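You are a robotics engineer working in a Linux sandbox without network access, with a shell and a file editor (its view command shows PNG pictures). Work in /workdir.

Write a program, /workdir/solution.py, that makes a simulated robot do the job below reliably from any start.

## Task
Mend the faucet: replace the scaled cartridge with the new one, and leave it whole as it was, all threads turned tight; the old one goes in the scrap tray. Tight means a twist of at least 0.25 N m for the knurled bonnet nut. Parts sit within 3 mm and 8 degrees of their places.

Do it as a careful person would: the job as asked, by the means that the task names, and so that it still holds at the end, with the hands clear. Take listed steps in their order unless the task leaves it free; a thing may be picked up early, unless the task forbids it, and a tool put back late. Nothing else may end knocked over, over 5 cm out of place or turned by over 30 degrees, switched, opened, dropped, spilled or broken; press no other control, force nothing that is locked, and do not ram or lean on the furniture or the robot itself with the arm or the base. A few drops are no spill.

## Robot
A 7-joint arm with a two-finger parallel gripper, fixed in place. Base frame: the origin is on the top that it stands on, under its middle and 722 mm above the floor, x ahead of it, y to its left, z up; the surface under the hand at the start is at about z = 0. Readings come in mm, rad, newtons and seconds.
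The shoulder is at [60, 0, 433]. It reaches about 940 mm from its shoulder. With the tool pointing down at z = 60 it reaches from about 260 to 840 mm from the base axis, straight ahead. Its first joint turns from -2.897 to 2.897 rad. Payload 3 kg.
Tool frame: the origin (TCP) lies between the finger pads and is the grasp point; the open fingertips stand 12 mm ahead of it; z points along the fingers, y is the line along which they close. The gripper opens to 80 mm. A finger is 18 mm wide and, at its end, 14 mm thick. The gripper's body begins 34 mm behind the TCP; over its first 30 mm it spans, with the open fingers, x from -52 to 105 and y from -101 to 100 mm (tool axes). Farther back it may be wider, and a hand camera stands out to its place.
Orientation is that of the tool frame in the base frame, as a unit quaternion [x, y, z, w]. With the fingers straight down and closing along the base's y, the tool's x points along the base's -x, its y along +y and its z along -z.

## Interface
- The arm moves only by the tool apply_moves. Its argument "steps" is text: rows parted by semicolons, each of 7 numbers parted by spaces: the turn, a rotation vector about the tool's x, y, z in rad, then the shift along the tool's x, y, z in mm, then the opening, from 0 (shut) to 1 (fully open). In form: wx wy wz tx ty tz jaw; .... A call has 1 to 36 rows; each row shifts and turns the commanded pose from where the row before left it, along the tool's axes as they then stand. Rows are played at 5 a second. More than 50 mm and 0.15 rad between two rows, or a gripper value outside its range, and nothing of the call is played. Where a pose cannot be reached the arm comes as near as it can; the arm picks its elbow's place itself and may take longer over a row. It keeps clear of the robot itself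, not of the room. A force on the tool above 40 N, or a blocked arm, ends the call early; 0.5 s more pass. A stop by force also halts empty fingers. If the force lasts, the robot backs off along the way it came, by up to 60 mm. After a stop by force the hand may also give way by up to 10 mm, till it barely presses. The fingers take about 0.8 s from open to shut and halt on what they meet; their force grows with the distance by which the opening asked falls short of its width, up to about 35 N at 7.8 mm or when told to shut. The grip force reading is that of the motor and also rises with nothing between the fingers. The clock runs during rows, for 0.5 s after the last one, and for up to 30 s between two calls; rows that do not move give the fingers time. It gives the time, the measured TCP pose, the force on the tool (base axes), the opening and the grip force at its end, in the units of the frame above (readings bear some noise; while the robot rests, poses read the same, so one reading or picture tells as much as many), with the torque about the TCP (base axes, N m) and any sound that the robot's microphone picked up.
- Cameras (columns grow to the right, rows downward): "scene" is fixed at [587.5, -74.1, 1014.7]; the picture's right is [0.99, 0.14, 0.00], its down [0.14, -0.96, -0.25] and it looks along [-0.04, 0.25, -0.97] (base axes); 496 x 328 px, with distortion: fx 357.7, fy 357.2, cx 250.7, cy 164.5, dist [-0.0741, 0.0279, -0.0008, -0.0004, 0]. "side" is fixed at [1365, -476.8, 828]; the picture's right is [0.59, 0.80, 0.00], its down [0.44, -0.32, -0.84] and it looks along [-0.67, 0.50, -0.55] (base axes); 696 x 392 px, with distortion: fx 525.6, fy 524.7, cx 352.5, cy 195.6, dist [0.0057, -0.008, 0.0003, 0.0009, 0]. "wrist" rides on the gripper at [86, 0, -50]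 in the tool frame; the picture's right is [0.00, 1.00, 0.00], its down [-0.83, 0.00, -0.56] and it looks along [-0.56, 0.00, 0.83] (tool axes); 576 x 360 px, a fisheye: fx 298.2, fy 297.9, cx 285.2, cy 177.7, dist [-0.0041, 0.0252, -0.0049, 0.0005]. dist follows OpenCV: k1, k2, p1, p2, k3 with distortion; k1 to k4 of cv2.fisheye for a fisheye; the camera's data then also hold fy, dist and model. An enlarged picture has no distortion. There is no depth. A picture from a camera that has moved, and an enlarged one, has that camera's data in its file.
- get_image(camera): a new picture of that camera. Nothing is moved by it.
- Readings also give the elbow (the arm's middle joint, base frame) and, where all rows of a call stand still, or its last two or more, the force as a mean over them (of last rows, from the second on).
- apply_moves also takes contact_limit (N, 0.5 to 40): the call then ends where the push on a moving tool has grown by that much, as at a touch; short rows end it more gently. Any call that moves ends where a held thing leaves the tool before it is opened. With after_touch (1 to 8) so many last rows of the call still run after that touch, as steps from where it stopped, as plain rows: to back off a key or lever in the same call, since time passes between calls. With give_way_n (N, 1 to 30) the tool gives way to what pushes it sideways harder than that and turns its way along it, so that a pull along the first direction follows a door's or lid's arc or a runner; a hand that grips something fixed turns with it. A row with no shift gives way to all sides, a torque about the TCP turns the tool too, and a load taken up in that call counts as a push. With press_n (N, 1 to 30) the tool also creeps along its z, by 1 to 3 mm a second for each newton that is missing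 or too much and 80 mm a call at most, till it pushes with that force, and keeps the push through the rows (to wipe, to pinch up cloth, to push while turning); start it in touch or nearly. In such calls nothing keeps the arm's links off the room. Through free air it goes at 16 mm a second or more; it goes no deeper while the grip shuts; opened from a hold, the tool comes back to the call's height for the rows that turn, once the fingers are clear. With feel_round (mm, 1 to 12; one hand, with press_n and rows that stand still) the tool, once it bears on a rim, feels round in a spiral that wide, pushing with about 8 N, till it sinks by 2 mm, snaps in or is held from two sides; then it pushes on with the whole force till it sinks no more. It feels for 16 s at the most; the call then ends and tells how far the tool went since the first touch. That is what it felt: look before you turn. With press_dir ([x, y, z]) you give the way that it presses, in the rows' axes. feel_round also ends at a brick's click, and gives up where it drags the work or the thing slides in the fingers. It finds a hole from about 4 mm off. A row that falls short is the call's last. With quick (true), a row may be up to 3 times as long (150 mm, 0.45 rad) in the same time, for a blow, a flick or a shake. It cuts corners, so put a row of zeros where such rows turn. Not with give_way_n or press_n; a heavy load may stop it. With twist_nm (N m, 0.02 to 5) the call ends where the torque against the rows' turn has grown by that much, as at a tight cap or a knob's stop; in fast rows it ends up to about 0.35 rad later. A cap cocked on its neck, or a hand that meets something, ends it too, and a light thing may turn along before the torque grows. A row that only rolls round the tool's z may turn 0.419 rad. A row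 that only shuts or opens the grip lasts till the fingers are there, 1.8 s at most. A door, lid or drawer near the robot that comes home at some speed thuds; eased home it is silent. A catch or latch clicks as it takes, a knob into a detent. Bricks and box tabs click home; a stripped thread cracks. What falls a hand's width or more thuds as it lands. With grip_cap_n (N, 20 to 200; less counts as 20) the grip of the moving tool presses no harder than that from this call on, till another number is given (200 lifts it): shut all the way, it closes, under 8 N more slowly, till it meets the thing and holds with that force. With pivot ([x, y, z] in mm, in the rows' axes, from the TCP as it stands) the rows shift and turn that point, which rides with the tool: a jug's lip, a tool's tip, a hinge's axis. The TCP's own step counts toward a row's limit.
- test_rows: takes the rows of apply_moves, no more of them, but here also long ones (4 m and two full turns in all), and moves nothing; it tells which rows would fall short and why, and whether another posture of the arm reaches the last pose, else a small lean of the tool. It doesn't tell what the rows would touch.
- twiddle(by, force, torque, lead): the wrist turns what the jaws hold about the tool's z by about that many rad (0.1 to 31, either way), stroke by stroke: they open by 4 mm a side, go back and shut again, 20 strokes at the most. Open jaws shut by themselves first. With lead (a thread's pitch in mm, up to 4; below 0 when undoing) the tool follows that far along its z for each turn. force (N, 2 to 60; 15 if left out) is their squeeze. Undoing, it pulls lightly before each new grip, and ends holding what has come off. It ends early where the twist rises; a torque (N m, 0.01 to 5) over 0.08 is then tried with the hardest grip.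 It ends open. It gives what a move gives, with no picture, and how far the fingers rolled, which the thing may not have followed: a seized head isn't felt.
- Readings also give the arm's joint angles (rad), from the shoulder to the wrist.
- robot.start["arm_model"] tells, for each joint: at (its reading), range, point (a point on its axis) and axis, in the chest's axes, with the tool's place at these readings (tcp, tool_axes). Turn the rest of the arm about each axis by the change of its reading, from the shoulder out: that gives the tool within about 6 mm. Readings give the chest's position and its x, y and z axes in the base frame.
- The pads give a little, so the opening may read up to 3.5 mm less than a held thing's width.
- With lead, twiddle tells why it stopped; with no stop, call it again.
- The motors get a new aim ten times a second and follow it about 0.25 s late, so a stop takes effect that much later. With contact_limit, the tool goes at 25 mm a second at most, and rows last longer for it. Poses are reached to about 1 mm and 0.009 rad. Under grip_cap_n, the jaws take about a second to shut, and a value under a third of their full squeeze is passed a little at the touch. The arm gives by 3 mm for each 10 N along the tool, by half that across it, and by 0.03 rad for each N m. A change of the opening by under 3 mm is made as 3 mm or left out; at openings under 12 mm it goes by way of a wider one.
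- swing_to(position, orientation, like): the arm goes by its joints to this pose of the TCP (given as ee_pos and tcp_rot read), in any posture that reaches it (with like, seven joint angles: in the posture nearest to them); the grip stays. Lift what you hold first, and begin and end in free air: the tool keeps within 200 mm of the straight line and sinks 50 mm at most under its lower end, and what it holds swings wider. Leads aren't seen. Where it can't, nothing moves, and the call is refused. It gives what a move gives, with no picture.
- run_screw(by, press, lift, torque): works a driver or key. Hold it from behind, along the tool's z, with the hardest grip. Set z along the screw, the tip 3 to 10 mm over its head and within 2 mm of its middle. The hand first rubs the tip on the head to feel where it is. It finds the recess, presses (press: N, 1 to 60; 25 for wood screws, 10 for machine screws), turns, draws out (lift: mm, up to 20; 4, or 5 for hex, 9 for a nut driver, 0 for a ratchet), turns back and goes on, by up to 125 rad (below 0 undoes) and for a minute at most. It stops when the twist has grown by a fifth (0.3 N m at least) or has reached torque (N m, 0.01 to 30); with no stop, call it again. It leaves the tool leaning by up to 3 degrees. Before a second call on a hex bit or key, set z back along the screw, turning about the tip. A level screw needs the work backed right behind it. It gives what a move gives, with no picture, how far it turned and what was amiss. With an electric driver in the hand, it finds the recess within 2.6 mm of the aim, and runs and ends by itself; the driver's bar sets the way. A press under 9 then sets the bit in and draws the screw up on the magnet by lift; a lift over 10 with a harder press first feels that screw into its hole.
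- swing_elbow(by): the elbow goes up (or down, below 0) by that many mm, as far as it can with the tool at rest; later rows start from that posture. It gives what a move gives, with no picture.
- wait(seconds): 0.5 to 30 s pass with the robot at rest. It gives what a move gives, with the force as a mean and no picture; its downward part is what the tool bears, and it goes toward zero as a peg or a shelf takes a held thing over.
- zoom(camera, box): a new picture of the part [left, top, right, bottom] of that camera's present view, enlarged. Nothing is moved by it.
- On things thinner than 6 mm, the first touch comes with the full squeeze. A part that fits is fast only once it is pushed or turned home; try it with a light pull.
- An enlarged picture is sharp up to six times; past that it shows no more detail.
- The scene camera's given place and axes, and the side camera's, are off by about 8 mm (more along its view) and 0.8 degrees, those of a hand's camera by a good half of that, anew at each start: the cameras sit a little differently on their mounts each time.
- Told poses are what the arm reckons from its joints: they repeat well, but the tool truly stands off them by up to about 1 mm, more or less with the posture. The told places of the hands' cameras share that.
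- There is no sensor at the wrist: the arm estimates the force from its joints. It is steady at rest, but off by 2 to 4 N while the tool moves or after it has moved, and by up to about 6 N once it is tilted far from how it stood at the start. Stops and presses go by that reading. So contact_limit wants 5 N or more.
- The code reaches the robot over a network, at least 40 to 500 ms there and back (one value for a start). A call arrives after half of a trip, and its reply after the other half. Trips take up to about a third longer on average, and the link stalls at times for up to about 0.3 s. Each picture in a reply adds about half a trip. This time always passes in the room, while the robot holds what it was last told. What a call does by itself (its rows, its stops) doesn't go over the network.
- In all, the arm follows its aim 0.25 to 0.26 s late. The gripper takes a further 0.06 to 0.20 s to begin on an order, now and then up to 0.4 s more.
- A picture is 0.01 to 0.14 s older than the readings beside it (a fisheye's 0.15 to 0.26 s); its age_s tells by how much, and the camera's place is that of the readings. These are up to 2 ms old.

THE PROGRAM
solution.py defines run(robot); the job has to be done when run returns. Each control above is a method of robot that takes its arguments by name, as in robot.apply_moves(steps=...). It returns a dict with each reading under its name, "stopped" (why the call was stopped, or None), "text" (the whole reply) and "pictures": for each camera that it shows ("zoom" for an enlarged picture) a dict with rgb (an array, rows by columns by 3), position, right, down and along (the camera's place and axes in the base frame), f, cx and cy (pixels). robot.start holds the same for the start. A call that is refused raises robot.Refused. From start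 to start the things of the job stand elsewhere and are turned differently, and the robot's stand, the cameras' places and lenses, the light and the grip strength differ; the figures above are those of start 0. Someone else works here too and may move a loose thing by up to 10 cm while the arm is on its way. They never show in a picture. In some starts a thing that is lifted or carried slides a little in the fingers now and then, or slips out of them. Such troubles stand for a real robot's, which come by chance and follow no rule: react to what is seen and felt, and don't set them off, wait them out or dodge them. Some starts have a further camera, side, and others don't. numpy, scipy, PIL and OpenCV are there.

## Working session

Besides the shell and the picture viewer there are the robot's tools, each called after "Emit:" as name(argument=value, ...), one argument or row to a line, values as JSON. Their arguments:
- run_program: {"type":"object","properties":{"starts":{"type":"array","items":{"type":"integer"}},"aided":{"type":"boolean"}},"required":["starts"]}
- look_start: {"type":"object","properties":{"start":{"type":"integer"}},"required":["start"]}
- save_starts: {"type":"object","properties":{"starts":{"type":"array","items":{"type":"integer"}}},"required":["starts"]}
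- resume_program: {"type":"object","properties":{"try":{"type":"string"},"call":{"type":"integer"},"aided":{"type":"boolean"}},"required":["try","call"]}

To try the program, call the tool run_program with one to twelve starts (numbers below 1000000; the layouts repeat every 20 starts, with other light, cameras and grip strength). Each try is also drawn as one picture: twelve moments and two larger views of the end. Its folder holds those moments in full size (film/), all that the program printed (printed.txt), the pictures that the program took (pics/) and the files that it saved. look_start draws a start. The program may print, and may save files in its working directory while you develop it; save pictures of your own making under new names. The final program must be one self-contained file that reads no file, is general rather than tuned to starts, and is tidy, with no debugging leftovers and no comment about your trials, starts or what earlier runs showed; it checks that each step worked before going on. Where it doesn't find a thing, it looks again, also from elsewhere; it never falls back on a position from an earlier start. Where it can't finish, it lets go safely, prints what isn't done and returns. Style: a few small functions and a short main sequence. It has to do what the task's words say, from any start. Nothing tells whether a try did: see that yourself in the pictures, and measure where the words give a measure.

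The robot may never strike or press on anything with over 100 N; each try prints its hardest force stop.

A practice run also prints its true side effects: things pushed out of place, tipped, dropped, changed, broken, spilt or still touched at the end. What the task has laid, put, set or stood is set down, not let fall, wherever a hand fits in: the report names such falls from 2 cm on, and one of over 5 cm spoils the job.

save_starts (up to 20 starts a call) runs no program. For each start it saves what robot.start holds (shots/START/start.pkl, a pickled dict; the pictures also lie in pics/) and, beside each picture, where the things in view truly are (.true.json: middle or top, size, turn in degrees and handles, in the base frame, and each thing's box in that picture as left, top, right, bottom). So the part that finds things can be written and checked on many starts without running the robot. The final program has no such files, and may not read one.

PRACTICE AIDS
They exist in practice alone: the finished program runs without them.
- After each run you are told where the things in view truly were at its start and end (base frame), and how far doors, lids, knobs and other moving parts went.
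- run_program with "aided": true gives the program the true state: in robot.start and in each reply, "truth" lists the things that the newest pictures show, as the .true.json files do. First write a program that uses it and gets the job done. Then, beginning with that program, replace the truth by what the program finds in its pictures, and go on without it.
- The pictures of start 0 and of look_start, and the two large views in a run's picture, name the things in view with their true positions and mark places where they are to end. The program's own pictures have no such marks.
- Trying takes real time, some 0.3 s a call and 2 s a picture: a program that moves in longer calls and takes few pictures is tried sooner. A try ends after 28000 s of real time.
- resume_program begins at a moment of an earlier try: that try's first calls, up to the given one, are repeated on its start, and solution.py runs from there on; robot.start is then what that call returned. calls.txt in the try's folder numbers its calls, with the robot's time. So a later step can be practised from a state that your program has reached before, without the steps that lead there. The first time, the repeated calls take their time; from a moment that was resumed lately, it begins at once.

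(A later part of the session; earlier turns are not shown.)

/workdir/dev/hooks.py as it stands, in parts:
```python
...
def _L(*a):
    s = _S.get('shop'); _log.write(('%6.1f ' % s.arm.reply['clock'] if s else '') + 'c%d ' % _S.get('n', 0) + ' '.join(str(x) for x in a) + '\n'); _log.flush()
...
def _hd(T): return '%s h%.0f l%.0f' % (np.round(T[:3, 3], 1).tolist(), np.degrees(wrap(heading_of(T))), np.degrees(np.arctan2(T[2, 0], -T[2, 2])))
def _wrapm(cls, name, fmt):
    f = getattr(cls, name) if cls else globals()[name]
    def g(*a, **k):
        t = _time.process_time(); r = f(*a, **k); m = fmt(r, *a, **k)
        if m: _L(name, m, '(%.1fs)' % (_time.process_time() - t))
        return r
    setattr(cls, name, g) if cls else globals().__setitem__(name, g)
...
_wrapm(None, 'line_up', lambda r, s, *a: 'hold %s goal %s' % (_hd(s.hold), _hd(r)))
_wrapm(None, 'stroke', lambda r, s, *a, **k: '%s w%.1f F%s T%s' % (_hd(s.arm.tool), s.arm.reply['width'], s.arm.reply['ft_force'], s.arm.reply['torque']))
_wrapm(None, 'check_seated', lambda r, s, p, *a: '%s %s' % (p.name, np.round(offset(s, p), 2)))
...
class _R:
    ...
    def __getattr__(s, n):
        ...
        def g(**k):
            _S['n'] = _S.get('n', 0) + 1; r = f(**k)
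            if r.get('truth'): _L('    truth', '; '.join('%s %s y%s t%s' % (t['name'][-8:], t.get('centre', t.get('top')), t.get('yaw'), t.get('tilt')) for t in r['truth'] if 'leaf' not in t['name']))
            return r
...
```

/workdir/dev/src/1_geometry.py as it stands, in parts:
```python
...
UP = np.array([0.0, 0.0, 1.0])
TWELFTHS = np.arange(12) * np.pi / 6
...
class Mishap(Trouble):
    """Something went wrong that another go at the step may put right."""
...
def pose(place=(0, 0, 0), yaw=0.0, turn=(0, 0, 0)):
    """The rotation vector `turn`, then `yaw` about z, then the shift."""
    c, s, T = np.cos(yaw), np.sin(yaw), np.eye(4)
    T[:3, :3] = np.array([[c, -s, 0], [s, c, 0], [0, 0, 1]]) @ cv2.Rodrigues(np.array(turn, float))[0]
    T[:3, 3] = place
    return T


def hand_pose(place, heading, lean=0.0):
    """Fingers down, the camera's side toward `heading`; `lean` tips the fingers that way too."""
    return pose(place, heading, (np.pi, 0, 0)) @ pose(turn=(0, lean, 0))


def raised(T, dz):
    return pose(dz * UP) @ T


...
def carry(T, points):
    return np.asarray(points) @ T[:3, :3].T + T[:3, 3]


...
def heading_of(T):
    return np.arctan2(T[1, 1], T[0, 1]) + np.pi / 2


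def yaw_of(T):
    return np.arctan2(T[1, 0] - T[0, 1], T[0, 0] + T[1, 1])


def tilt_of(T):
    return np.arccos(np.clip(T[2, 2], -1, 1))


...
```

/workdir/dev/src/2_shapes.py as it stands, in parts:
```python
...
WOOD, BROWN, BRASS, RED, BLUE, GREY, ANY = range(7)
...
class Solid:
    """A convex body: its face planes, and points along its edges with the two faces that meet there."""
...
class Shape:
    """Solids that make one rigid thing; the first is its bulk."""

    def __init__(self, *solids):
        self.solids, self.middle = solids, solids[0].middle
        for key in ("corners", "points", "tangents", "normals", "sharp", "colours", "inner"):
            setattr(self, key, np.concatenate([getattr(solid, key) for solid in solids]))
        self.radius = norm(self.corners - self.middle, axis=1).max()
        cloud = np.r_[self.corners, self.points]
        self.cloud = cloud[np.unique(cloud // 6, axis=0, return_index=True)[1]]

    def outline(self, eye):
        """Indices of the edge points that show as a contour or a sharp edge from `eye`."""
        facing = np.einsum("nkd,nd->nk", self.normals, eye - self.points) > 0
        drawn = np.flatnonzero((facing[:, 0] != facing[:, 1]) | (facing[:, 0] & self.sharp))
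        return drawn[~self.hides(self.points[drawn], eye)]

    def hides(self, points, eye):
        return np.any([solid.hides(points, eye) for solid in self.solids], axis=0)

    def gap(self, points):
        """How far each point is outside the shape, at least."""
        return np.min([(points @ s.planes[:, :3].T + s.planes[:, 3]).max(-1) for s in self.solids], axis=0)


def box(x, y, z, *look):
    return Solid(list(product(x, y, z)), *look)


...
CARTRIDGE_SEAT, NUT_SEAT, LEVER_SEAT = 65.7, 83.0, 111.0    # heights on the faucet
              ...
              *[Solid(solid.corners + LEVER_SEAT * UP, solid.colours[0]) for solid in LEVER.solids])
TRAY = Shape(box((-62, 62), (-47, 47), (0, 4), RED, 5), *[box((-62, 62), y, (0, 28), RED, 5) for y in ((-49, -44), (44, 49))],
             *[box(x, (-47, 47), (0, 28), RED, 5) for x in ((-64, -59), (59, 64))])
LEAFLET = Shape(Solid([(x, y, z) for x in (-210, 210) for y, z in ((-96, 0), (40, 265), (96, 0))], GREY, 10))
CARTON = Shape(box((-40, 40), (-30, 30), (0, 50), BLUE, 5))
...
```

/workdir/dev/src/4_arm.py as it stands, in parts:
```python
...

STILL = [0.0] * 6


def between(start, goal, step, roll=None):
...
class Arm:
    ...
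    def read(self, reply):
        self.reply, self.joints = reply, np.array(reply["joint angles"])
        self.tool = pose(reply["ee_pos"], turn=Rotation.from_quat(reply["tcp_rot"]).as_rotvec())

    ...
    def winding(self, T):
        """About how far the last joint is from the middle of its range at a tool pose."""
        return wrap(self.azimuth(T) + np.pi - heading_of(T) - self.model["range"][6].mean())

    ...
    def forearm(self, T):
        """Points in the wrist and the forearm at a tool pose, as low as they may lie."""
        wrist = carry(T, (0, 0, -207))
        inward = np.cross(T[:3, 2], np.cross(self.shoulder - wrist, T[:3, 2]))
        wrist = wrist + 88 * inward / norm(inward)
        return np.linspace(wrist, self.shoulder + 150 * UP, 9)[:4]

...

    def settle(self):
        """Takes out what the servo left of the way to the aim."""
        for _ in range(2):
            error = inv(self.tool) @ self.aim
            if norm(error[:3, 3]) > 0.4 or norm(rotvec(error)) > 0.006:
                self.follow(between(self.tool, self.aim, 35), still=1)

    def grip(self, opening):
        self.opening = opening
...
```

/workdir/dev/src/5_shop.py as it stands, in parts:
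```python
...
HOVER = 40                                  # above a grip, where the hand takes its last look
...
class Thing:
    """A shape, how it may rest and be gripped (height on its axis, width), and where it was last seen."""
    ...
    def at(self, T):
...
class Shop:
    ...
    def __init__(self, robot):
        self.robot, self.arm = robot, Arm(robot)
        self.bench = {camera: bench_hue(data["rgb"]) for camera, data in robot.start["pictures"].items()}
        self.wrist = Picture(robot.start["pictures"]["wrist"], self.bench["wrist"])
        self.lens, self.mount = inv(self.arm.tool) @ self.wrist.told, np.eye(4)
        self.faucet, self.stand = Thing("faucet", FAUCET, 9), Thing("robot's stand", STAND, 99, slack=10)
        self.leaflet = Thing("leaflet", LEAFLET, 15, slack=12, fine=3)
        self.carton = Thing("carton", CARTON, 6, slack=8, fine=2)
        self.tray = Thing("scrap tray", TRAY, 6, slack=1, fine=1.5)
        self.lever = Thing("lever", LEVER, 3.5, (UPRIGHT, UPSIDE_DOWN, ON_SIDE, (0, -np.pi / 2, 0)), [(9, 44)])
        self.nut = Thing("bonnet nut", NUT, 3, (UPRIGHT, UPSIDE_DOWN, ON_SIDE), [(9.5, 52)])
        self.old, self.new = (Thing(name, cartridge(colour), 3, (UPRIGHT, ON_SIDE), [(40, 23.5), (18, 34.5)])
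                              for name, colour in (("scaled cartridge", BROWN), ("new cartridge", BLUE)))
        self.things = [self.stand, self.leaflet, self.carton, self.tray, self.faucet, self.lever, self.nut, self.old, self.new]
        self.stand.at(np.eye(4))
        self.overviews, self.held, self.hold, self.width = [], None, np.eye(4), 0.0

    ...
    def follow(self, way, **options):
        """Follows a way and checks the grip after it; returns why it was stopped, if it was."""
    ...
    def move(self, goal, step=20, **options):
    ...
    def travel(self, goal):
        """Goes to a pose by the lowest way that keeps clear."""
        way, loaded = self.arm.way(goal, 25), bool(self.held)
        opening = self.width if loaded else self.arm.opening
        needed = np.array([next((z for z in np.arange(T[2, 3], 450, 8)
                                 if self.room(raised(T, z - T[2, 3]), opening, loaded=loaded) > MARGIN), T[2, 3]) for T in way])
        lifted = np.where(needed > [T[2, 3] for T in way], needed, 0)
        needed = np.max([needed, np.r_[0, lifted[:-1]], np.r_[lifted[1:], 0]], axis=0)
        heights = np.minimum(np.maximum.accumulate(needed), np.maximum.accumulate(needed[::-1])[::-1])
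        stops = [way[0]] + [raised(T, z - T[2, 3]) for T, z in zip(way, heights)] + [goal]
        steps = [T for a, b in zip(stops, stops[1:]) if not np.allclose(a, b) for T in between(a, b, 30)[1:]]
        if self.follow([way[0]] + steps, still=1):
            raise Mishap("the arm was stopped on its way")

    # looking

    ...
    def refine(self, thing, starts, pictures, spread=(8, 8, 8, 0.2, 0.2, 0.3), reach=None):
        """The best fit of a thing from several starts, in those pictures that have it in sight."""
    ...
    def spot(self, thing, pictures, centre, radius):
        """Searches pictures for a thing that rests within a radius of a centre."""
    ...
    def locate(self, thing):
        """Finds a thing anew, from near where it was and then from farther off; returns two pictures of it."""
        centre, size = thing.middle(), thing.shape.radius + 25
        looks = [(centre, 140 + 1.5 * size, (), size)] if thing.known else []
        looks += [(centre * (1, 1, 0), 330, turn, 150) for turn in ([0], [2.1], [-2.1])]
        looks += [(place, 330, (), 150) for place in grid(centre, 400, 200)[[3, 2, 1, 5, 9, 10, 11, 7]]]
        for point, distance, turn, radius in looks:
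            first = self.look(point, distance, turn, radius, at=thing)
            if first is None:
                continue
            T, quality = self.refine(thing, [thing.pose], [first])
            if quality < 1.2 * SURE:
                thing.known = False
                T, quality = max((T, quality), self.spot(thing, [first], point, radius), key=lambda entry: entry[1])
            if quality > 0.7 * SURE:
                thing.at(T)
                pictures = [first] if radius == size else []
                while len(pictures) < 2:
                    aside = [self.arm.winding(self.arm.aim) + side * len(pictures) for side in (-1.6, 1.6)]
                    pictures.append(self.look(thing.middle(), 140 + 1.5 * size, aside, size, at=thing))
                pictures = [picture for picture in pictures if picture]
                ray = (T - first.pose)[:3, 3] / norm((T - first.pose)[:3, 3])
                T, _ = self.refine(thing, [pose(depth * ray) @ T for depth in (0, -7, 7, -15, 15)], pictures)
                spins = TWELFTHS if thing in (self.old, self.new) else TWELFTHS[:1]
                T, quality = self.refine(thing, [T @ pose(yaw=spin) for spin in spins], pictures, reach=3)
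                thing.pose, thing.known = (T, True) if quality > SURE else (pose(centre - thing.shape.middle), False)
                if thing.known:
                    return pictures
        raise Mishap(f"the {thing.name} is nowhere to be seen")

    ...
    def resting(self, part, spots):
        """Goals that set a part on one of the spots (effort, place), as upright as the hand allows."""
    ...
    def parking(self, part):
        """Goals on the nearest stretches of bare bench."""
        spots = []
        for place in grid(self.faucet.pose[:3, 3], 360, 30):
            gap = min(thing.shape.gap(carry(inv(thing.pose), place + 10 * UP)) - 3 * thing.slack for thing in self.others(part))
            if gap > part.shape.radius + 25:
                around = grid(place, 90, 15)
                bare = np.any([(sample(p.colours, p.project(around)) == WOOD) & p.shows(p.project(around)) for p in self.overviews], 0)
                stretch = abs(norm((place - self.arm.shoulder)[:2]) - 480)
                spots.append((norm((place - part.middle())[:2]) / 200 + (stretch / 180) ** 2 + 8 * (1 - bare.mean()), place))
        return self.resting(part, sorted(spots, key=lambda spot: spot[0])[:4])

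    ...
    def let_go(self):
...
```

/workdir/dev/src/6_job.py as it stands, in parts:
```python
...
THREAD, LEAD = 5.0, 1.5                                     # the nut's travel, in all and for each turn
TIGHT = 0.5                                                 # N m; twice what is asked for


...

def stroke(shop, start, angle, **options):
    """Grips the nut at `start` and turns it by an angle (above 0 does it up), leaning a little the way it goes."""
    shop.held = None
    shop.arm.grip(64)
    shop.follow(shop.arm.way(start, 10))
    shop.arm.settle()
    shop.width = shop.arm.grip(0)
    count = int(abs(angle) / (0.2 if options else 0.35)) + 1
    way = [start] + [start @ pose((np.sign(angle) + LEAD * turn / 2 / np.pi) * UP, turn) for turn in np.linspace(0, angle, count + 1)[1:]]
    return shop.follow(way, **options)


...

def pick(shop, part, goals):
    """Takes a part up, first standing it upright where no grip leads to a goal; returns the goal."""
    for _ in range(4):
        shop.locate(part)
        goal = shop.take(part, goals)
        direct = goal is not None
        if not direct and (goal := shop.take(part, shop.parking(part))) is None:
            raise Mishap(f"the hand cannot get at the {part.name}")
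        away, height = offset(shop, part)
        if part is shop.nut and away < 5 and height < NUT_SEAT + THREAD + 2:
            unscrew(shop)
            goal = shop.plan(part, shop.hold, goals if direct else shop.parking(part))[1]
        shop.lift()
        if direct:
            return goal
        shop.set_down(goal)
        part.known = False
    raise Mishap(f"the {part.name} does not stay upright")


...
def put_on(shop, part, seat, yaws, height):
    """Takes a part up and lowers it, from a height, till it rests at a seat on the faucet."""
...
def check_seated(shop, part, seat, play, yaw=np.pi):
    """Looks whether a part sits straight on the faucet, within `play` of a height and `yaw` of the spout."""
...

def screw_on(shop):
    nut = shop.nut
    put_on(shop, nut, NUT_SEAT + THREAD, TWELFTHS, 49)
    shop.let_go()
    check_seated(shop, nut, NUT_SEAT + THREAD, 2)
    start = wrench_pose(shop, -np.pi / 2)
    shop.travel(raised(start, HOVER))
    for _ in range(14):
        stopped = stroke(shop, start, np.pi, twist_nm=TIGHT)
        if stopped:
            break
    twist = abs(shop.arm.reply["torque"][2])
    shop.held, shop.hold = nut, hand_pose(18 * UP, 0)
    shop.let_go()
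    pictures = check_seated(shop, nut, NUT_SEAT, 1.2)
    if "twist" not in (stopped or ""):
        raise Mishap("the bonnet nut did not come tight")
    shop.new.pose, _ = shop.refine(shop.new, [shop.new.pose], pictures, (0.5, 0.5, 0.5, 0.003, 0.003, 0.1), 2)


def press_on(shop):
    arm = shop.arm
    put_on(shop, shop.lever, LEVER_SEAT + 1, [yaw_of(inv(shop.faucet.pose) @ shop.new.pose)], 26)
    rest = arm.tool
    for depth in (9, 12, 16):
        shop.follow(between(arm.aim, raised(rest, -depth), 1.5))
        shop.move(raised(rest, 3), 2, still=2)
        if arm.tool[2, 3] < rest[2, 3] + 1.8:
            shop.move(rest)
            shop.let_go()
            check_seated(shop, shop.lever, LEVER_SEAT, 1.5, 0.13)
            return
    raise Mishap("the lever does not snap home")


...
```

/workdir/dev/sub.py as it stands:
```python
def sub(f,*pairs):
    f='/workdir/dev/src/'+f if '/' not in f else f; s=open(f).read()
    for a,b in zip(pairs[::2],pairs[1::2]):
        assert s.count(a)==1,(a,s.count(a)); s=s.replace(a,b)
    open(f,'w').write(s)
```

View /workdir/dev/m.png

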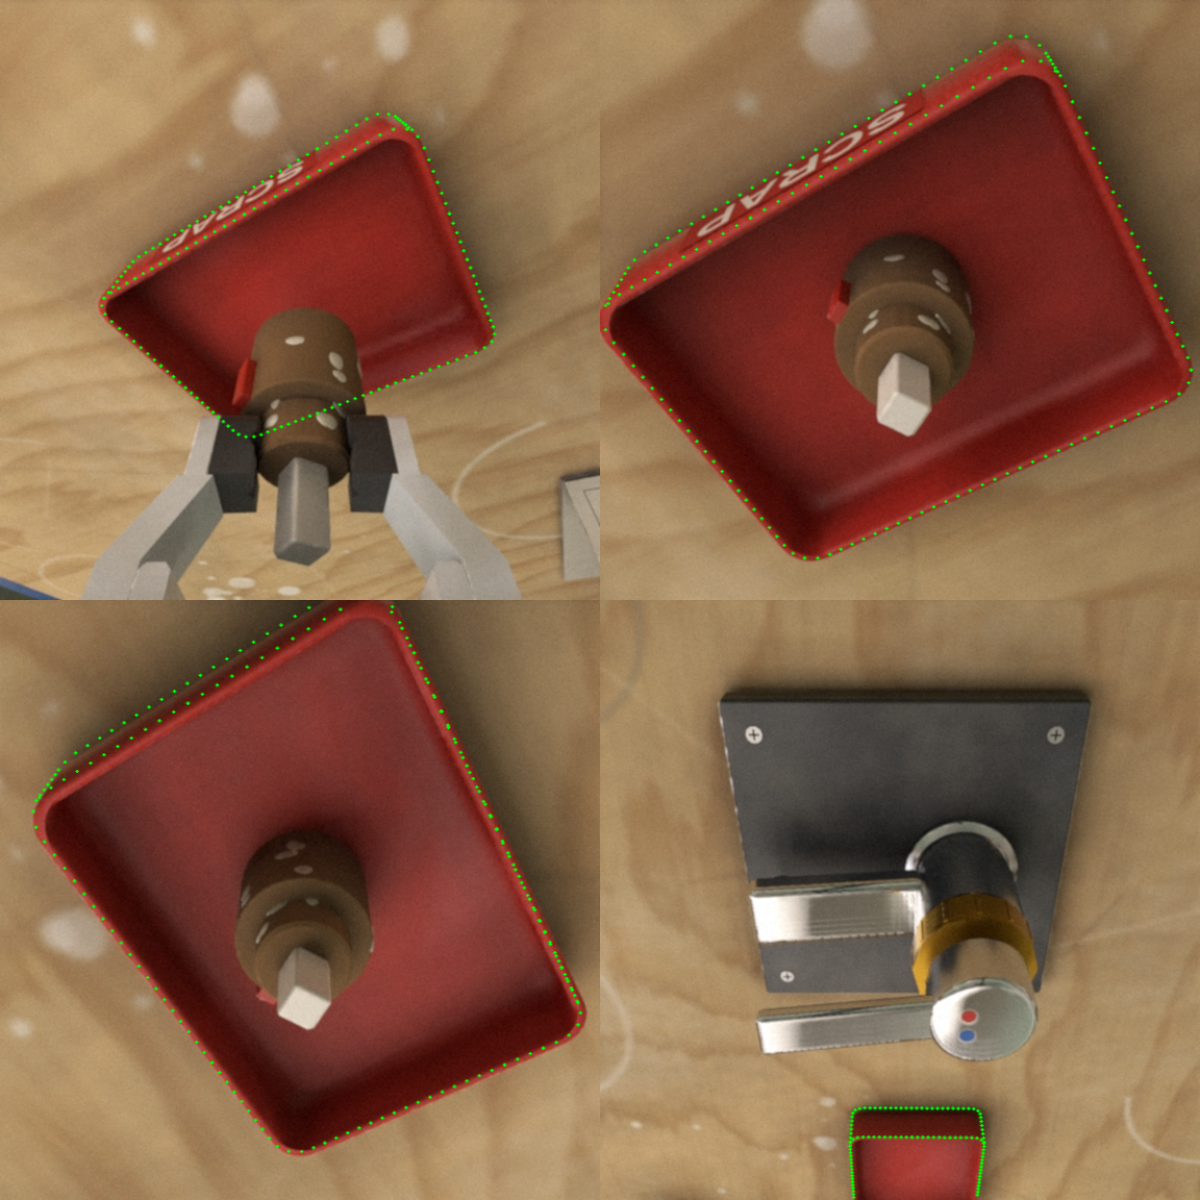

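```bash
cd /workdir/dev; cp -r src src_017; cat > e.py <<'E'
exec(open('sub.py').read())
sub('2_shapes.py',
'''    """Solids that make one rigid thing; the first is its bulk."""

    def __init__(self, *solids):
        self.solids, self.middle = solids, solids[0].middle
''','''    """Solids that make one rigid thing; the first is its bulk. A hollow one is hard and opaque only at its walls."""

    def __init__(self, *solids, walls=None):
        self.solids, self.middle = walls or solids, solids[0].middle
''',
'''TRAY = Shape(box((-62, 62), (-47, 47), (0, 4), RED, 5), *[box((-62, 62), y, (0, 28), RED, 5) for y in ((-49, -44), (44, 49))],
             *[box(x, (-47, 47), (0, 28), RED, 5) for x in ((-64, -59), (59, 64))])
''','''TRAY = Shape(Solid([(x * (56 + r * np.cos(a)), y * (41 + r * np.sin(a)), z) for x, y in product((-1, 1), repeat=2)
                    for a in TWELFTHS[:4] for r, z in ((6.5, 0), (8, 28))], RED, 4),
             walls=[box((-59, 59), (-44, 44), (0, 4))] + [box((-60, 60), (44 * s, 47 * s), (1, 28)) for s in (-1, 1)]
             + [box((59 * s, 62 * s), (-45, 45), (1, 28)) for s in (-1, 1)])
''')
sub('4_arm.py',
'''    def settle(self):''','''    def raise_elbow(self):
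        """Swings the elbow back up once it has strayed to one side."""
        out, elbow = carry(self.tool, WRIST) - self.shoulder, self.reply["elbow"] - self.shoulder
        if abs(np.cross(out, elbow)[2]) > 70 * norm(out[:2]):
            self.read(self.robot.swing_elbow(by=200))

    def settle(self):''',
'''        wrist = carry(T, (0, 0, -207))
''','''        wrist = carry(T, WRIST)
''',
'''STILL = [0.0] * 6
''','''STILL = [0.0] * 6
WRIST = (0, 0, -207)                        # in the tool's axes
''')
sub('5_shop.py',
'''            raise Mishap("the arm was stopped on its way")
''','''            raise Mishap("the arm was stopped on its way")
        self.arm.raise_elbow()
''',
'''self.tray = Thing("scrap tray", TRAY, 6, slack=1, fine=1.5)''','''self.tray = Thing("scrap tray", TRAY, 6, slack=2, fine=1.5)''',
'''                thing.pose, thing.known = (T, True) if''','''                if tilt_of(T) < 0.15:
                    level, borne = self.refine(thing, [pose(T[:3, 3], yaw_of(T))], pictures, (3, 3, 3, 0.002, 0.002, 0.1), 3)
                    T = level if borne > 0.9 * quality else T
                thing.pose, thing.known = (T, True) if''',
'''        return self.resting(part, sorted(spots, key=lambda spot: spot[0])[:4])''',
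'''        spots = sorted(spots, key=lambda spot: spot[0])[:4]
        return self.resting(part, [(effort - spots[0][0], place) for effort, place in spots])''')
s=open('src/6_job.py').read()
a=s.index('def stroke('); b=s.index('def pick(')
s=s[:a]+'''def strokes(shop, angle, pace, **options):
    """Turns the nut by an angle (above 0 does it up) again and again, leaning a little the way it goes.
    After each stroke it yields, with the nut still in the grip, why the stroke was stopped."""
    arm, shop.held = shop.arm, None
    grips = [raised(shop.faucet.pose, NUT_SEAT + NUT_GRIP) @ hand_pose(0 * UP, yaw_of(inv(shop.faucet.pose) @ shop.nut.pose) + spin)
             for spin in TWELFTHS]
    start = min(grips, key=lambda T: abs(arm.winding(T) + angle / 2))
    way = [start @ pose((np.sign(angle) + LEAD * turn / 2 / np.pi) * UP, turn) for turn in np.linspace(0, angle, 12 * pace + 1)]
    arm.grip(64)
    shop.follow(arm.way(start, 10))
    arm.settle()
    for _ in range(12):
        shop.width = arm.grip(0)
        yield shop.follow([start, *way], **options)
        arm.grip(64)
        shop.follow([arm.aim, *way[::-pace], start], still=1)
    raise Mishap("the bonnet nut turns and turns")


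def comes_free(shop):
    """Whether the gripped part follows a light pull."""
    height = shop.arm.tool[2, 3]
    shop.move(raised(shop.arm.aim, 5), 1.3, still=2)
    return shop.arm.tool[2, 3] > height + 3


def unscrew(shop):
    """Turns the gripped nut back till a light pull lifts it."""
    if not comes_free(shop):
        for stopped in strokes(shop, -STROKE, 1):
            if stopped:
                raise Mishap("the bonnet nut does not turn")
            shop.hold = hand_pose((shop.arm.tool[2, 3] - shop.faucet.pose[2, 3] - NUT_SEAT - THREAD) * UP, 0)
            if comes_free(shop):
                break
    shop.held = shop.nut


'''+s[b:]
a=s.index('def screw_on('); b=s.index('def press_on(')
s=s[:a]+'''def screw_on(shop):
    nut, arm = shop.nut, shop.arm
    put_on(shop, nut, NUT_SEAT + THREAD, TWELFTHS, 49)
    shop.let_go()
    check_seated(shop, nut, NUT_SEAT + THREAD, 2)
    shop.travel(raised(nut.pose, HOVER) @ hand_pose(0 * UP, heading_of(arm.aim) - yaw_of(nut.pose)))
    next(filter(None, strokes(shop, STROKE, 2, twist_nm=0.7 * TIGHT)))
    arm.read(shop.robot.twiddle(by=20, force=20, torque=TIGHT, lead=LEAD))
    arm.aim, verdict = arm.tool, arm.reply["stopped"] or ""
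    shop.move(raised(arm.aim, HOVER), 10)
    nut.at(raised(shop.faucet.pose, NUT_SEAT) @ pose(yaw=heading_of(arm.aim) - yaw_of(shop.faucet.pose)))
    pictures = check_seated(shop, nut, NUT_SEAT, 1.5)
    if "torque asked" not in verdict:
        raise Mishap("the bonnet nut did not come tight")
    shop.new.pose, _ = shop.refine(shop.new, [shop.new.pose], pictures, (0.5, 0.5, 0.5, 0.003, 0.003, 0.1), 2)


'''+s[b:]
s=s.replace('''TIGHT = 0.5                                                 # N m; twice what is asked for
''','''NUT_GRIP, STROKE = 18.0, 4 * np.pi / 3                       # the hand's height on the nut, and its turn between grips
TIGHT = 0.5                                                 # N m; twice what is asked for
''').replace('goes=10','goes=4')
open('src/6_job.py','w').write(s)
sub('/workdir/dev/hooks.py',
"""_wrapm(None, 'stroke', lambda r, s, *a, **k: '%s w%.1f F%s T%s' % (_hd(s.arm.tool), s.arm.reply['width'], s.arm.reply['ft_force'], s.arm.reply['torque']))""",
"""_wrapm(None, 'comes_free', lambda r, s, *a, **k: '%s %s w%.1f F%s T%s' % (r, _hd(s.arm.tool), s.arm.reply['width'], s.arm.reply['ft_force'], s.arm.reply['torque']))""",
"""            if r.get('truth')""","""            if n in ('swing_elbow', 'twiddle', 'swing_to'): _L(n, r['ee_pos'], 'w', r['width'], 'elbow', r['elbow'], np.round(r['joint angles'], 1).tolist(), r['stopped'], [l for l in r['text'].split('\\n') if l.startswith(('heard', 'fingers', 'strokes'))])
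            if r.get('truth')""")
E
python3 e.py && ./build.sh hooks
```

```text
1095 solution.py
```

Emit:
run_program(
  starts=[0],
)

```text
start 0: the program ran to its end; ended at 473 s after 223 calls; force stops 1, the hardest at 40 N; side effects: none; picture: runs/018_start0/film.png
truly, at the start (base frame, mm): new cartridge middle [348.0, 300.0, 32.0], turned -127.0 degrees; knurled bonnet nut middle [530.0, 165.0, 93.0], turned 0.0 degrees; faucet lever middle [530.0, 132.0, 129.0], turned 0.0 degrees; scrap tray top [800.0, 145.0, 4.0], turned 0.0 degrees; faucet leaflet middle [533.0, 495.0, 133.0], turned -9.0 degrees
truly, at the end (base frame, mm): new cartridge middle [530.0, 163.0, 98.0], turned 2.0 degrees; knurled bonnet nut middle [530.0, 165.0, 93.0], turned -19.0 degrees; faucet lever middle [531.0, 132.0, 129.0], turned 2.0 degrees; scaled cartridge middle [784.0, 167.0, 36.0], turned -1.0 degrees; scrap tray top [800.0, 145.0, 4.0], turned 0.0 degrees; scrap tray middle [800.0, 145.0, 14.0], turned 0.0 degrees; faucet leaflet middle [533.0, 495.0, 133.0], turned -9.0 degrees
The faucet is mended.
```

```bash
cd /workdir; grep -v "refine\|spot" runs/018_start0/log.txt | cut -c1-215
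```

```text
  12.6 c1 travel [485.7, 70.1, 369.5] h-120 l9 q[0.7, -0.2, -0.4, 2.5, -0.2, 1.0, -0.7] (0.0s)
  16.9 c3 travel [512.7, 138.7, 272.4] h-30 l17 q[0.7, 0.0, -0.4, 2.6, -0.6, 0.4, -1.8] (0.0s)
  19.3 c5 travel [584.4, 127.7, 247.0] h0 l-6 q[0.6, 0.3, -0.4, 2.2, 0.2, 0.8, -3.0] (0.0s)
  24.1 c8 swing_elbow [553.5, 166.0, 248.9] w 80.0 elbow [199.9, 141.0, 691.9] [1.1, 0.4, -0.7, 2.1, 0.0, 1.0, -0.7] None []
  25.1 c8 travel [553.5, 166.9, 249.1] h-120 l23 q[1.1, 0.4, -0.7, 2.1, 0.0, 1.0, -0.7] (0.0s)
  28.4 c10 travel [453.1, 128.9, 289.6] h-180 l-6 q[1.0, -0.2, -0.7, 2.7, -0.4, 0.5, 0.6] (0.0s)
  31.4 c12 travel [530.3, 132.3, 254.1] h120 l9 q[0.9, 0.2, -0.7, 2.4, 0.4, 0.7, 1.0] (0.0s)
  31.4 c13 calibrate mount [ 0.19 -1.72 -0.07] [-0.76  0.57 -0.52] F [529.9, 163.9, -0.6] y0.5 t0.1 (1.6s)
  36.5 c15 swing_elbow [259.4, 176.2, 500.4] w 80.0 elbow [-79.1, -134.1, 697.0] [0.7, -0.9, -0.1, 2.6, 0.2, 1.5, 1.1] None []
  37.7 c15 travel [260.4, 175.9, 500.6] h150 l17 q[0.7, -0.9, -0.1, 2.6, 0.2, 1.5, 1.1] (0.0s)
  41.5 c18 swing_elbow [278.9, 141.5, 499.6] w 80.0 elbow [-48.0, -147.0, 704.0] [0.9, -0.8, -0.1, 2.6, -0.3, 1.6, -0.7] None []
  42.8 c18 travel [279.3, 141.0, 500.6] h-90 l17 q[0.9, -0.8, -0.1, 2.6, -0.3, 1.6, -0.7] (0.0s)
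  46.1 c21 swing_elbow [302.2, 163.7, 499.8] w 80.0 elbow [-77.1, -193.1, 658.0] [0.9, -1.1, -0.1, 2.8, -0.4, 1.2, -2.2] None []
  47.4 c21 travel [302.8, 163.3, 500.6] h0 l17 q[0.9, -1.1, -0.1, 2.8, -0.4, 1.2, -2.2] (0.0s)
  62.6 c23 travel [573.2, 138.3, 357.4] h-30 l0 q[0.8, 0.0, -0.6, 2.2, 0.0, 0.9, -2.4] (0.0s)
  66.0 c25 travel [504.6, 121.1, 356.6] h-120 l0 q[0.7, -0.2, -0.5, 2.5, -0.1, 0.8, -0.7] (0.0s)
  69.8 c27 travel [530.5, 164.4, 164.2] h-119 l0 q[0.7, 0.4, -0.3, 2.4, 0.3, 0.4, -1.0] (0.0s)
  74.5 c31   > {'contact_limit': 8} [530.4, 163.8, 123.9] h-119 l-0 w60.2 F [-1.2, -0.8, 1.6] T [0.15, -0.19, 0.18]  []
  75.8 c32 take lever w44.2 hold [-0.9, 0.1, 14.5] h-120 l0 hand [529.6, 164.0, 123.7] h-119 l0 goal [499.9, -76.1, 0.0] y-30.0 t0.0 (1.1s)
  78.0 c33   > {} [530.2, 163.7, 141.9] h-119 l-0 w44.2 F [-1.5, -2.1, -3.2] T [0.32, -0.12, 0.12]  ['heard: pop']
  81.6 c34 travel [499.1, -75.6, 34.5] h-150 l0 q[0.1, 0.7, -0.1, 2.4, 0.7, 0.1, -1.3] (0.1s)
  84.5 c35   > {'contact_limit': 6} [499.8, -76.5, 12.5] h-150 l0 w44.2 F [0.1, -1.4, -2.0] T [0.1, 0.04, 0.15] stopped in row 12: the force on the tool changed by as much as was asked; the commanded pose now lies o
  90.5 c38 travel [523.6, 154.2, 239.8] h-120 l0 q[0.7, 0.2, -0.4, 2.4, 0.1, 0.5, -0.8] (0.0s)
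  93.9 c40 travel [540.7, 158.9, 236.9] h-30 l0 q[0.6, 0.2, -0.2, 2.4, 0.1, 0.6, -2.4] (0.0s)
 100.0 c42 travel [530.4, 164.0, 137.2] h-103 l-0 q[0.7, 0.5, -0.3, 2.4, 0.4, 0.4, -1.3] (0.0s)
 105.4 c47   > {'contact_limit': 8} [530.2, 164.0, 97.4] h-104 l-0 w67.8 F [-0.7, -0.5, 1.0] T [0.06, -0.13, 0.26]  []
 107.3 c48 take bonnet nut w52.2 hold [-0.9, 0.2, 15.3] h-90 l-0 hand [529.7, 164.2, 97.1] h-104 l-0 goal [469.9, 313.9, 0.1] y0.0 t0.0 (3.0s)
 109.0 c49 comes_free False [529.7, 164.2, 97.2] h-104 l-0 w51.8 F[-2.9, -1.8, -12.4] T[0.19, 0.21, 0.1] (0.0s)
 123.5 c56 comes_free False [528.9, 164.3, 101.5] h17 l-0 w51.8 F[-0.5, 3.3, -9.5] T[0.1, -0.01, 0.1] (0.0s)
 134.9 c61 comes_free False [528.5, 164.1, 101.8] h17 l-0 w51.8 F[-1.0, 2.8, -11.6] T[0.34, -0.08, 0.08] (0.0s)
 147.1 c66 comes_free False [528.5, 164.1, 101.4] h17 l-0 w51.8 F[0.1, 2.6, -13.9] T[-0.07, -0.26, 0.03] (0.0s)
 158.8 c71 comes_free False [528.5, 164.1, 101.4] h17 l-1 w51.8 F[-0.6, 3.2, -16.5] T[0.13, -0.26, 0.07] (0.0s)
 170.5 c76 comes_free True [530.2, 163.8, 107.2] h16 l-0 w52.2 F[-0.2, -2.1, -2.1] T[0.23, 0.01, -0.03] (0.0s)
 177.6 c78 travel [469.9, 313.9, 34.9] h-90 l0 q[0.8, 0.8, -0.1, 2.2, 0.4, 0.2, -1.2] (0.2s)
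 180.4 c79   > {'contact_limit': 6} [470.8, 314.5, 13.3] h-90 l-0 w52.2 F [0.2, -1.7, 1.5] T [0.07, -0.02, 0.06] stopped in row 11: the force on the tool changed by as much as was asked; the commanded pose now lies 
 186.1 c82 travel [517.3, 143.2, 255.1] h-120 l0 q[0.9, 0.1, -0.5, 2.5, 0.1, 0.6, -0.8] (0.0s)
 189.5 c84 travel [551.1, 150.0, 255.8] h-30 l0 q[0.6, 0.2, -0.3, 2.4, 0.1, 0.6, -2.4] (0.0s)
 195.1 c87 swing_elbow [530.6, 162.9, 152.1] w 80.0 elbow [233.0, 109.0, 688.0] [0.7, 0.4, -0.3, 2.4, 0.3, 0.4, -1.0] None []
 196.2 c87 travel [531.0, 163.8, 150.9] h-119 l0 q[0.7, 0.4, -0.3, 2.4, 0.3, 0.4, -1.0] (0.0s)
 201.6 c92   > {'contact_limit': 8} [529.7, 163.2, 111.0] h-119 l0 w39.0 F [0.2, -3.1, 1.4] T [0.27, -0.07, 0.01]  []
 202.9 c93 take scaled cartridge w23.0 hold [-1.1, 0.1, 46.1] h-120 l-0 hand [529.2, 163.4, 110.9] h-119 l-0 goal [783.4, 166.0, 3.3] y0.0 t0.0 (1.5s)
 208.7 c95 travel [782.4, 166.2, 89.4] h-120 l-0 q[0.4, 1.1, -0.2, 1.2, 0.3, 0.8, -1.0] (0.1s)
 209.8 c97 travel [782.4, 166.2, 69.4] h-120 l-0 q[0.4, 1.2, -0.2, 1.2, 0.3, 0.8, -1.0] (0.0s)
 212.7 c98   > {'contact_limit': 6} [782.2, 166.5, 48.7] h-120 l-0 w23.0 F [-1.3, -0.2, 0.8] T [0.09, -0.17, 0.1] stopped in row 12: the force on the tool changed by as much as was asked; the commanded pose now lies
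 217.2 c101 travel [770.8, 145.6, 192.6] h-120 l0 q[0.4, 0.9, -0.3, 1.4, 0.2, 0.9, -1.0] (0.0s)
 220.6 c104 swing_elbow [762.9, 177.8, 194.2] w 79.7 elbow [334.0, 97.2, 582.0] [0.4, 0.8, -0.2, 1.4, 0.2, 0.9, 0.7] None []
 221.9 c104 travel [762.8, 178.5, 194.4] h150 l0 q[0.4, 0.8, -0.2, 1.4, 0.2, 0.9, 0.7] (0.0s)
 227.6 c106 travel [324.8, 301.5, 187.6] h-180 l0 q[0.8, 0.1, 0.0, 2.7, 0.0, 0.3, 0.8] (0.0s)
 231.0 c108 travel [349.7, 274.2, 188.8] h-90 l0 q[0.6, 0.1, 0.2, 2.7, -0.1, 0.3, -0.8] (0.0s)
 235.8 c110 travel [350.4, 298.4, 84.4] h-156 l0 q[0.8, 0.5, -0.0, 2.6, 0.2, 0.1, 0.2] (0.0s)
 241.2 c115   > {'contact_limit': 8} [350.5, 298.2, 44.1] h-156 l-0 w39.4 F [-1.5, -2.2, 1.2] T [0.28, -0.29, 0.2]  []
 242.3 c116 take new cartridge w23.0 hold [-0.2, 0.2, 45.7] h-30 l-0 hand [350.5, 298.2, 44.1] h-156 l-0 goal [529.9, 163.9, 65.1] y0.5 t0.1 (1.2s)
 248.9 c119 swing_elbow [529.1, 164.1, 144.4] w 23.0 elbow [266.8, 26.1, 683.9] [0.0, 0.4, 0.3, 2.4, -0.3, 0.4, -2.1] None []
 249.9 c119 travel [529.7, 164.2, 145.8] h-30 l-0 q[0.0, 0.4, 0.3, 2.4, -0.3, 0.4, -2.1] (0.1s)
 255.0 c125 line_up hold [-0.8, 0.6, 46.0] h-28 l-0 goal [529.9, 164.4, 111.0] h-28 l-0 (0.3s)
 256.8 c126   > {'contact_limit': 6} [529.0, 164.0, 136.0] h-27 l-1 w23.0 F [-0.9, -1.4, -0.6] T [0.31, -0.19, 0.12] stopped in row 6: the force on the tool changed by as much as was asked; the commanded pose now li
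 275.9 c127   > {'press_n': 10, 'feel_round': 3, 'press_dir': [0.009715093877591688, -0.002358808801555766, 0.9999500252372552]} [528.3, 164.9, 110.0] h-27 l1 w23.0 F [4.9, -1.9, 5.6] T [0.31, 0.1, 0.19]  []
 277.1 c128   > {'contact_limit': 6} [528.3, 164.8, 110.0] h-27 l1 w23.0 F [0.3, -2.1, 0.5] T [0.35, -0.05, 0.25] stopped in row 2: the force on the tool changed by as much as was asked; the commanded pose now lies 
 281.8 c131 travel [550.2, 151.2, 254.1] h-30 l0 q[-0.1, 0.2, 0.4, 2.3, -0.1, 0.6, -2.2] (0.0s)
 285.1 c133 travel [518.7, 142.0, 257.0] h-120 l0 q[0.0, 0.1, 0.3, 2.5, -0.0, 0.6, -0.7] (0.0s)
 285.1 c134 check_seated new cartridge [ 0.6  65.24] (1.2s)
 288.6 c135 travel [470.2, 302.9, 155.9] h-90 l0 q[0.3, 0.4, 0.3, 2.3, -0.4, 0.4, -0.7] (0.0s)
 292.0 c137 travel [459.7, 314.0, 156.4] h-180 l0 q[0.6, 0.4, 0.0, 2.3, -0.0, 0.4, 0.7] (0.0s)
 296.3 c139 travel [471.2, 313.1, 54.7] h-88 l-0 q[0.4, 0.7, 0.2, 2.2, -0.6, 0.3, -0.5] (0.0s)
 301.7 c144   > {'contact_limit': 8} [471.4, 312.7, 14.4] h-89 l0 w67.5 F [0.0, -1.4, 0.5] T [0.13, -0.1, 0.13]  []
 303.1 c145 take bonnet nut w51.8 hold [0.2, -0.0, 15.2] h-0 l0 hand [471.4, 312.7, 14.3] h-89 l0 goal [529.9, 163.9, 87.4] y-119.5 t0.1 (0.9s)
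 308.2 c147 travel [529.8, 163.8, 151.6] h-120 l0 q[0.0, 0.4, 0.3, 2.4, -0.3, 0.4, -0.5] (0.1s)
 313.3 c153 line_up hold [1.0, -1.0, 15.3] h-0 l0 goal [528.9, 163.2, 102.7] h-120 l0 (0.3s)
 318.3 c154   > {'contact_limit': 6} [528.9, 163.4, 102.2] h-120 l0 w51.8 F [-1.7, -3.0, 1.8] T [0.36, -0.29, 0.04] stopped in row 22: the force on the tool changed by as much as was asked; the commanded pose now li
 322.8 c157 travel [523.9, 154.1, 244.2] h-120 l0 q[-0.1, 0.2, 0.4, 2.4, -0.1, 0.6, -0.6] (0.0s)
 326.2 c159 travel [540.3, 157.4, 244.7] h-30 l0 q[-0.2, 0.2, 0.6, 2.4, -0.2, 0.6, -2.2] (0.0s)
 326.2 c160 check_seated bonnet nut [ 0.52 87.91] (0.6s)
 328.6 c161 travel [530.5, 163.8, 127.3] h-30 l0 q[-0.1, 0.5, 0.3, 2.3, -0.5, 0.4, -1.9] (0.0s)
 340.3 c167   > {'twist_nm': 0.35} [529.4, 164.8, 99.2] h120 l-0 w52.2 F [-0.1, 1.4, 1.8] T [0.26, -0.06, 0.08]  []
 354.8 c171   > {'twist_nm': 0.35} [529.8, 164.4, 99.8] h121 l-0 w51.8 F [0.8, 3.2, 0.5] T [0.11, 0.1, -0.02]  []
 367.7 c175   > {'twist_nm': 0.35} [529.6, 164.4, 101.2] h121 l-0 w51.8 F [-1.1, 2.0, 1.2] T [0.41, 0.08, 0.12]  []
 380.4 c179   > {'twist_nm': 0.35} [529.3, 164.7, 103.0] h121 l-0 w51.8 F [-1.8, 1.5, 3.6] T [0.24, -0.43, 0.11]  []
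 391.2 c183   > {'twist_nm': 0.35} [529.4, 164.5, 104.0] h-121 l0 w51.8 F [3.6, 0.3, 0.8] T [-0.18, -0.8, -0.44] stopped in row 15: the torque grew by the amount asked; the commanded pose is now the measured one []
 391.2 c184 twiddle [529.5, 164.7, 104.4] w 66.2 elbow [285.0, 61.0, 661.9] [0.2, 0.5, 0.1, 2.3, -0.2, 0.3, -0.5] the twist at the wrist rose to the torque asked for ['fingers rolled: 0.017', 'strokes: 2']
 404.7 c185   > {} [529.3, 164.2, 108.8] h-124 l0 w51.8 F [-1.4, -2.6, 0.1] T [0.47, 0.27, -0.01] stopped in row 4: the force on the tool passed its limit at 40 N (the readings are from after the stop); the c []
 406.9 c186 travel [523.6, 154.2, 239.8] h-120 l0 q[0.1, 0.2, 0.2, 2.4, -0.1, 0.5, -0.7] (0.0s)
 410.3 c188 travel [540.1, 157.3, 240.2] h-30 l0 q[-0.0, 0.2, 0.4, 2.4, -0.1, 0.6, -2.2] (0.0s)
 410.3 c189 check_seated bonnet nut [ 0.57 82.63] (0.6s)
 414.0 c190 travel [525.2, -120.8, 245.1] h-60 l0 q[-0.4, 0.1, 0.1, 2.5, -0.0, 0.6, -2.3] (0.0s)
 417.4 c192 travel [457.3, -102.1, 248.1] h-150 l0 q[-0.3, -0.0, 0.0, 2.7, 0.0, 0.5, -0.8] (0.0s)
 420.8 c194 travel [500.4, -76.2, 55.7] h-150 l0 q[-0.2, 0.6, 0.0, 2.4, -0.1, 0.1, -0.6] (0.0s)
 426.2 c199   > {'contact_limit': 8} [501.3, -76.9, 15.1] h-150 l-0 w59.8 F [-0.5, -0.7, 2.2] T [0.17, -0.13, 0.25]  []
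 428.0 c200 take lever w43.8 hold [0.4, 0.0, 17.4] h-120 l-0 hand [501.3, -76.8, 15.2] h-150 l-0 goal [529.9, 163.9, 111.4] y1.6 t0.1 (0.6s)
 433.8 c202 travel [530.3, 164.0, 154.8] h-119 l-0 q[0.2, 0.4, 0.2, 2.4, -0.2, 0.3, -0.6] (0.1s)
 439.0 c208 line_up hold [-0.4, 0.6, 17.2] h-120 l-0 goal [529.9, 164.4, 128.5] h-119 l-0 (0.3s)
 441.7 c209   > {'contact_limit': 6} [530.2, 165.4, 134.0] h-118 l-0 w43.8 F [-1.1, -0.3, -0.8] T [0.16, -0.19, 0.02] stopped in row 11: the force on the tool changed by as much as was asked; the commanded pose now 
 450.9 c210   > {'press_n': 10, 'feel_round': 3, 'press_dir': [0.001751884375631116, 0.012685162779256517, 0.9999180054116429]} [530.4, 165.6, 127.5] h-117 l0 w43.8 F [-4.0, -2.4, 3.1] T [0.42, -0.13, 0.05] stopped 
 452.1 c211   > {'contact_limit': 6} [530.3, 165.7, 127.6] h-117 l0 w43.8 F [-3.0, -1.7, -0.7] T [0.32, -0.23, 0.05] stopped in row 2: the force on the tool changed by as much as was asked; the commanded pose now li
 459.2 c214   > {} [530.3, 166.0, 125.5] h-116 l-0 w43.8 F [-11.1, -3.8, 26.0] T [0.24, 0.19, 0.03]  ['heard: snap']
 468.0 c219 travel [505.1, 122.2, 355.4] h-120 l0 q[0.0, -0.2, 0.2, 2.5, 0.1, 0.8, -0.8] (0.0s)
 471.4 c221 travel [574.2, 139.9, 353.0] h-30 l0 q[0.1, 0.1, 0.2, 2.2, -0.0, 0.9, -2.3] (0.0s)
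 471.4 c222 check_seated lever [  0.32 110.27] (0.7s)
 471.4 c222 PRINT The faucet is mended.
 472.7 c223 end real 425s cpu 44s
```

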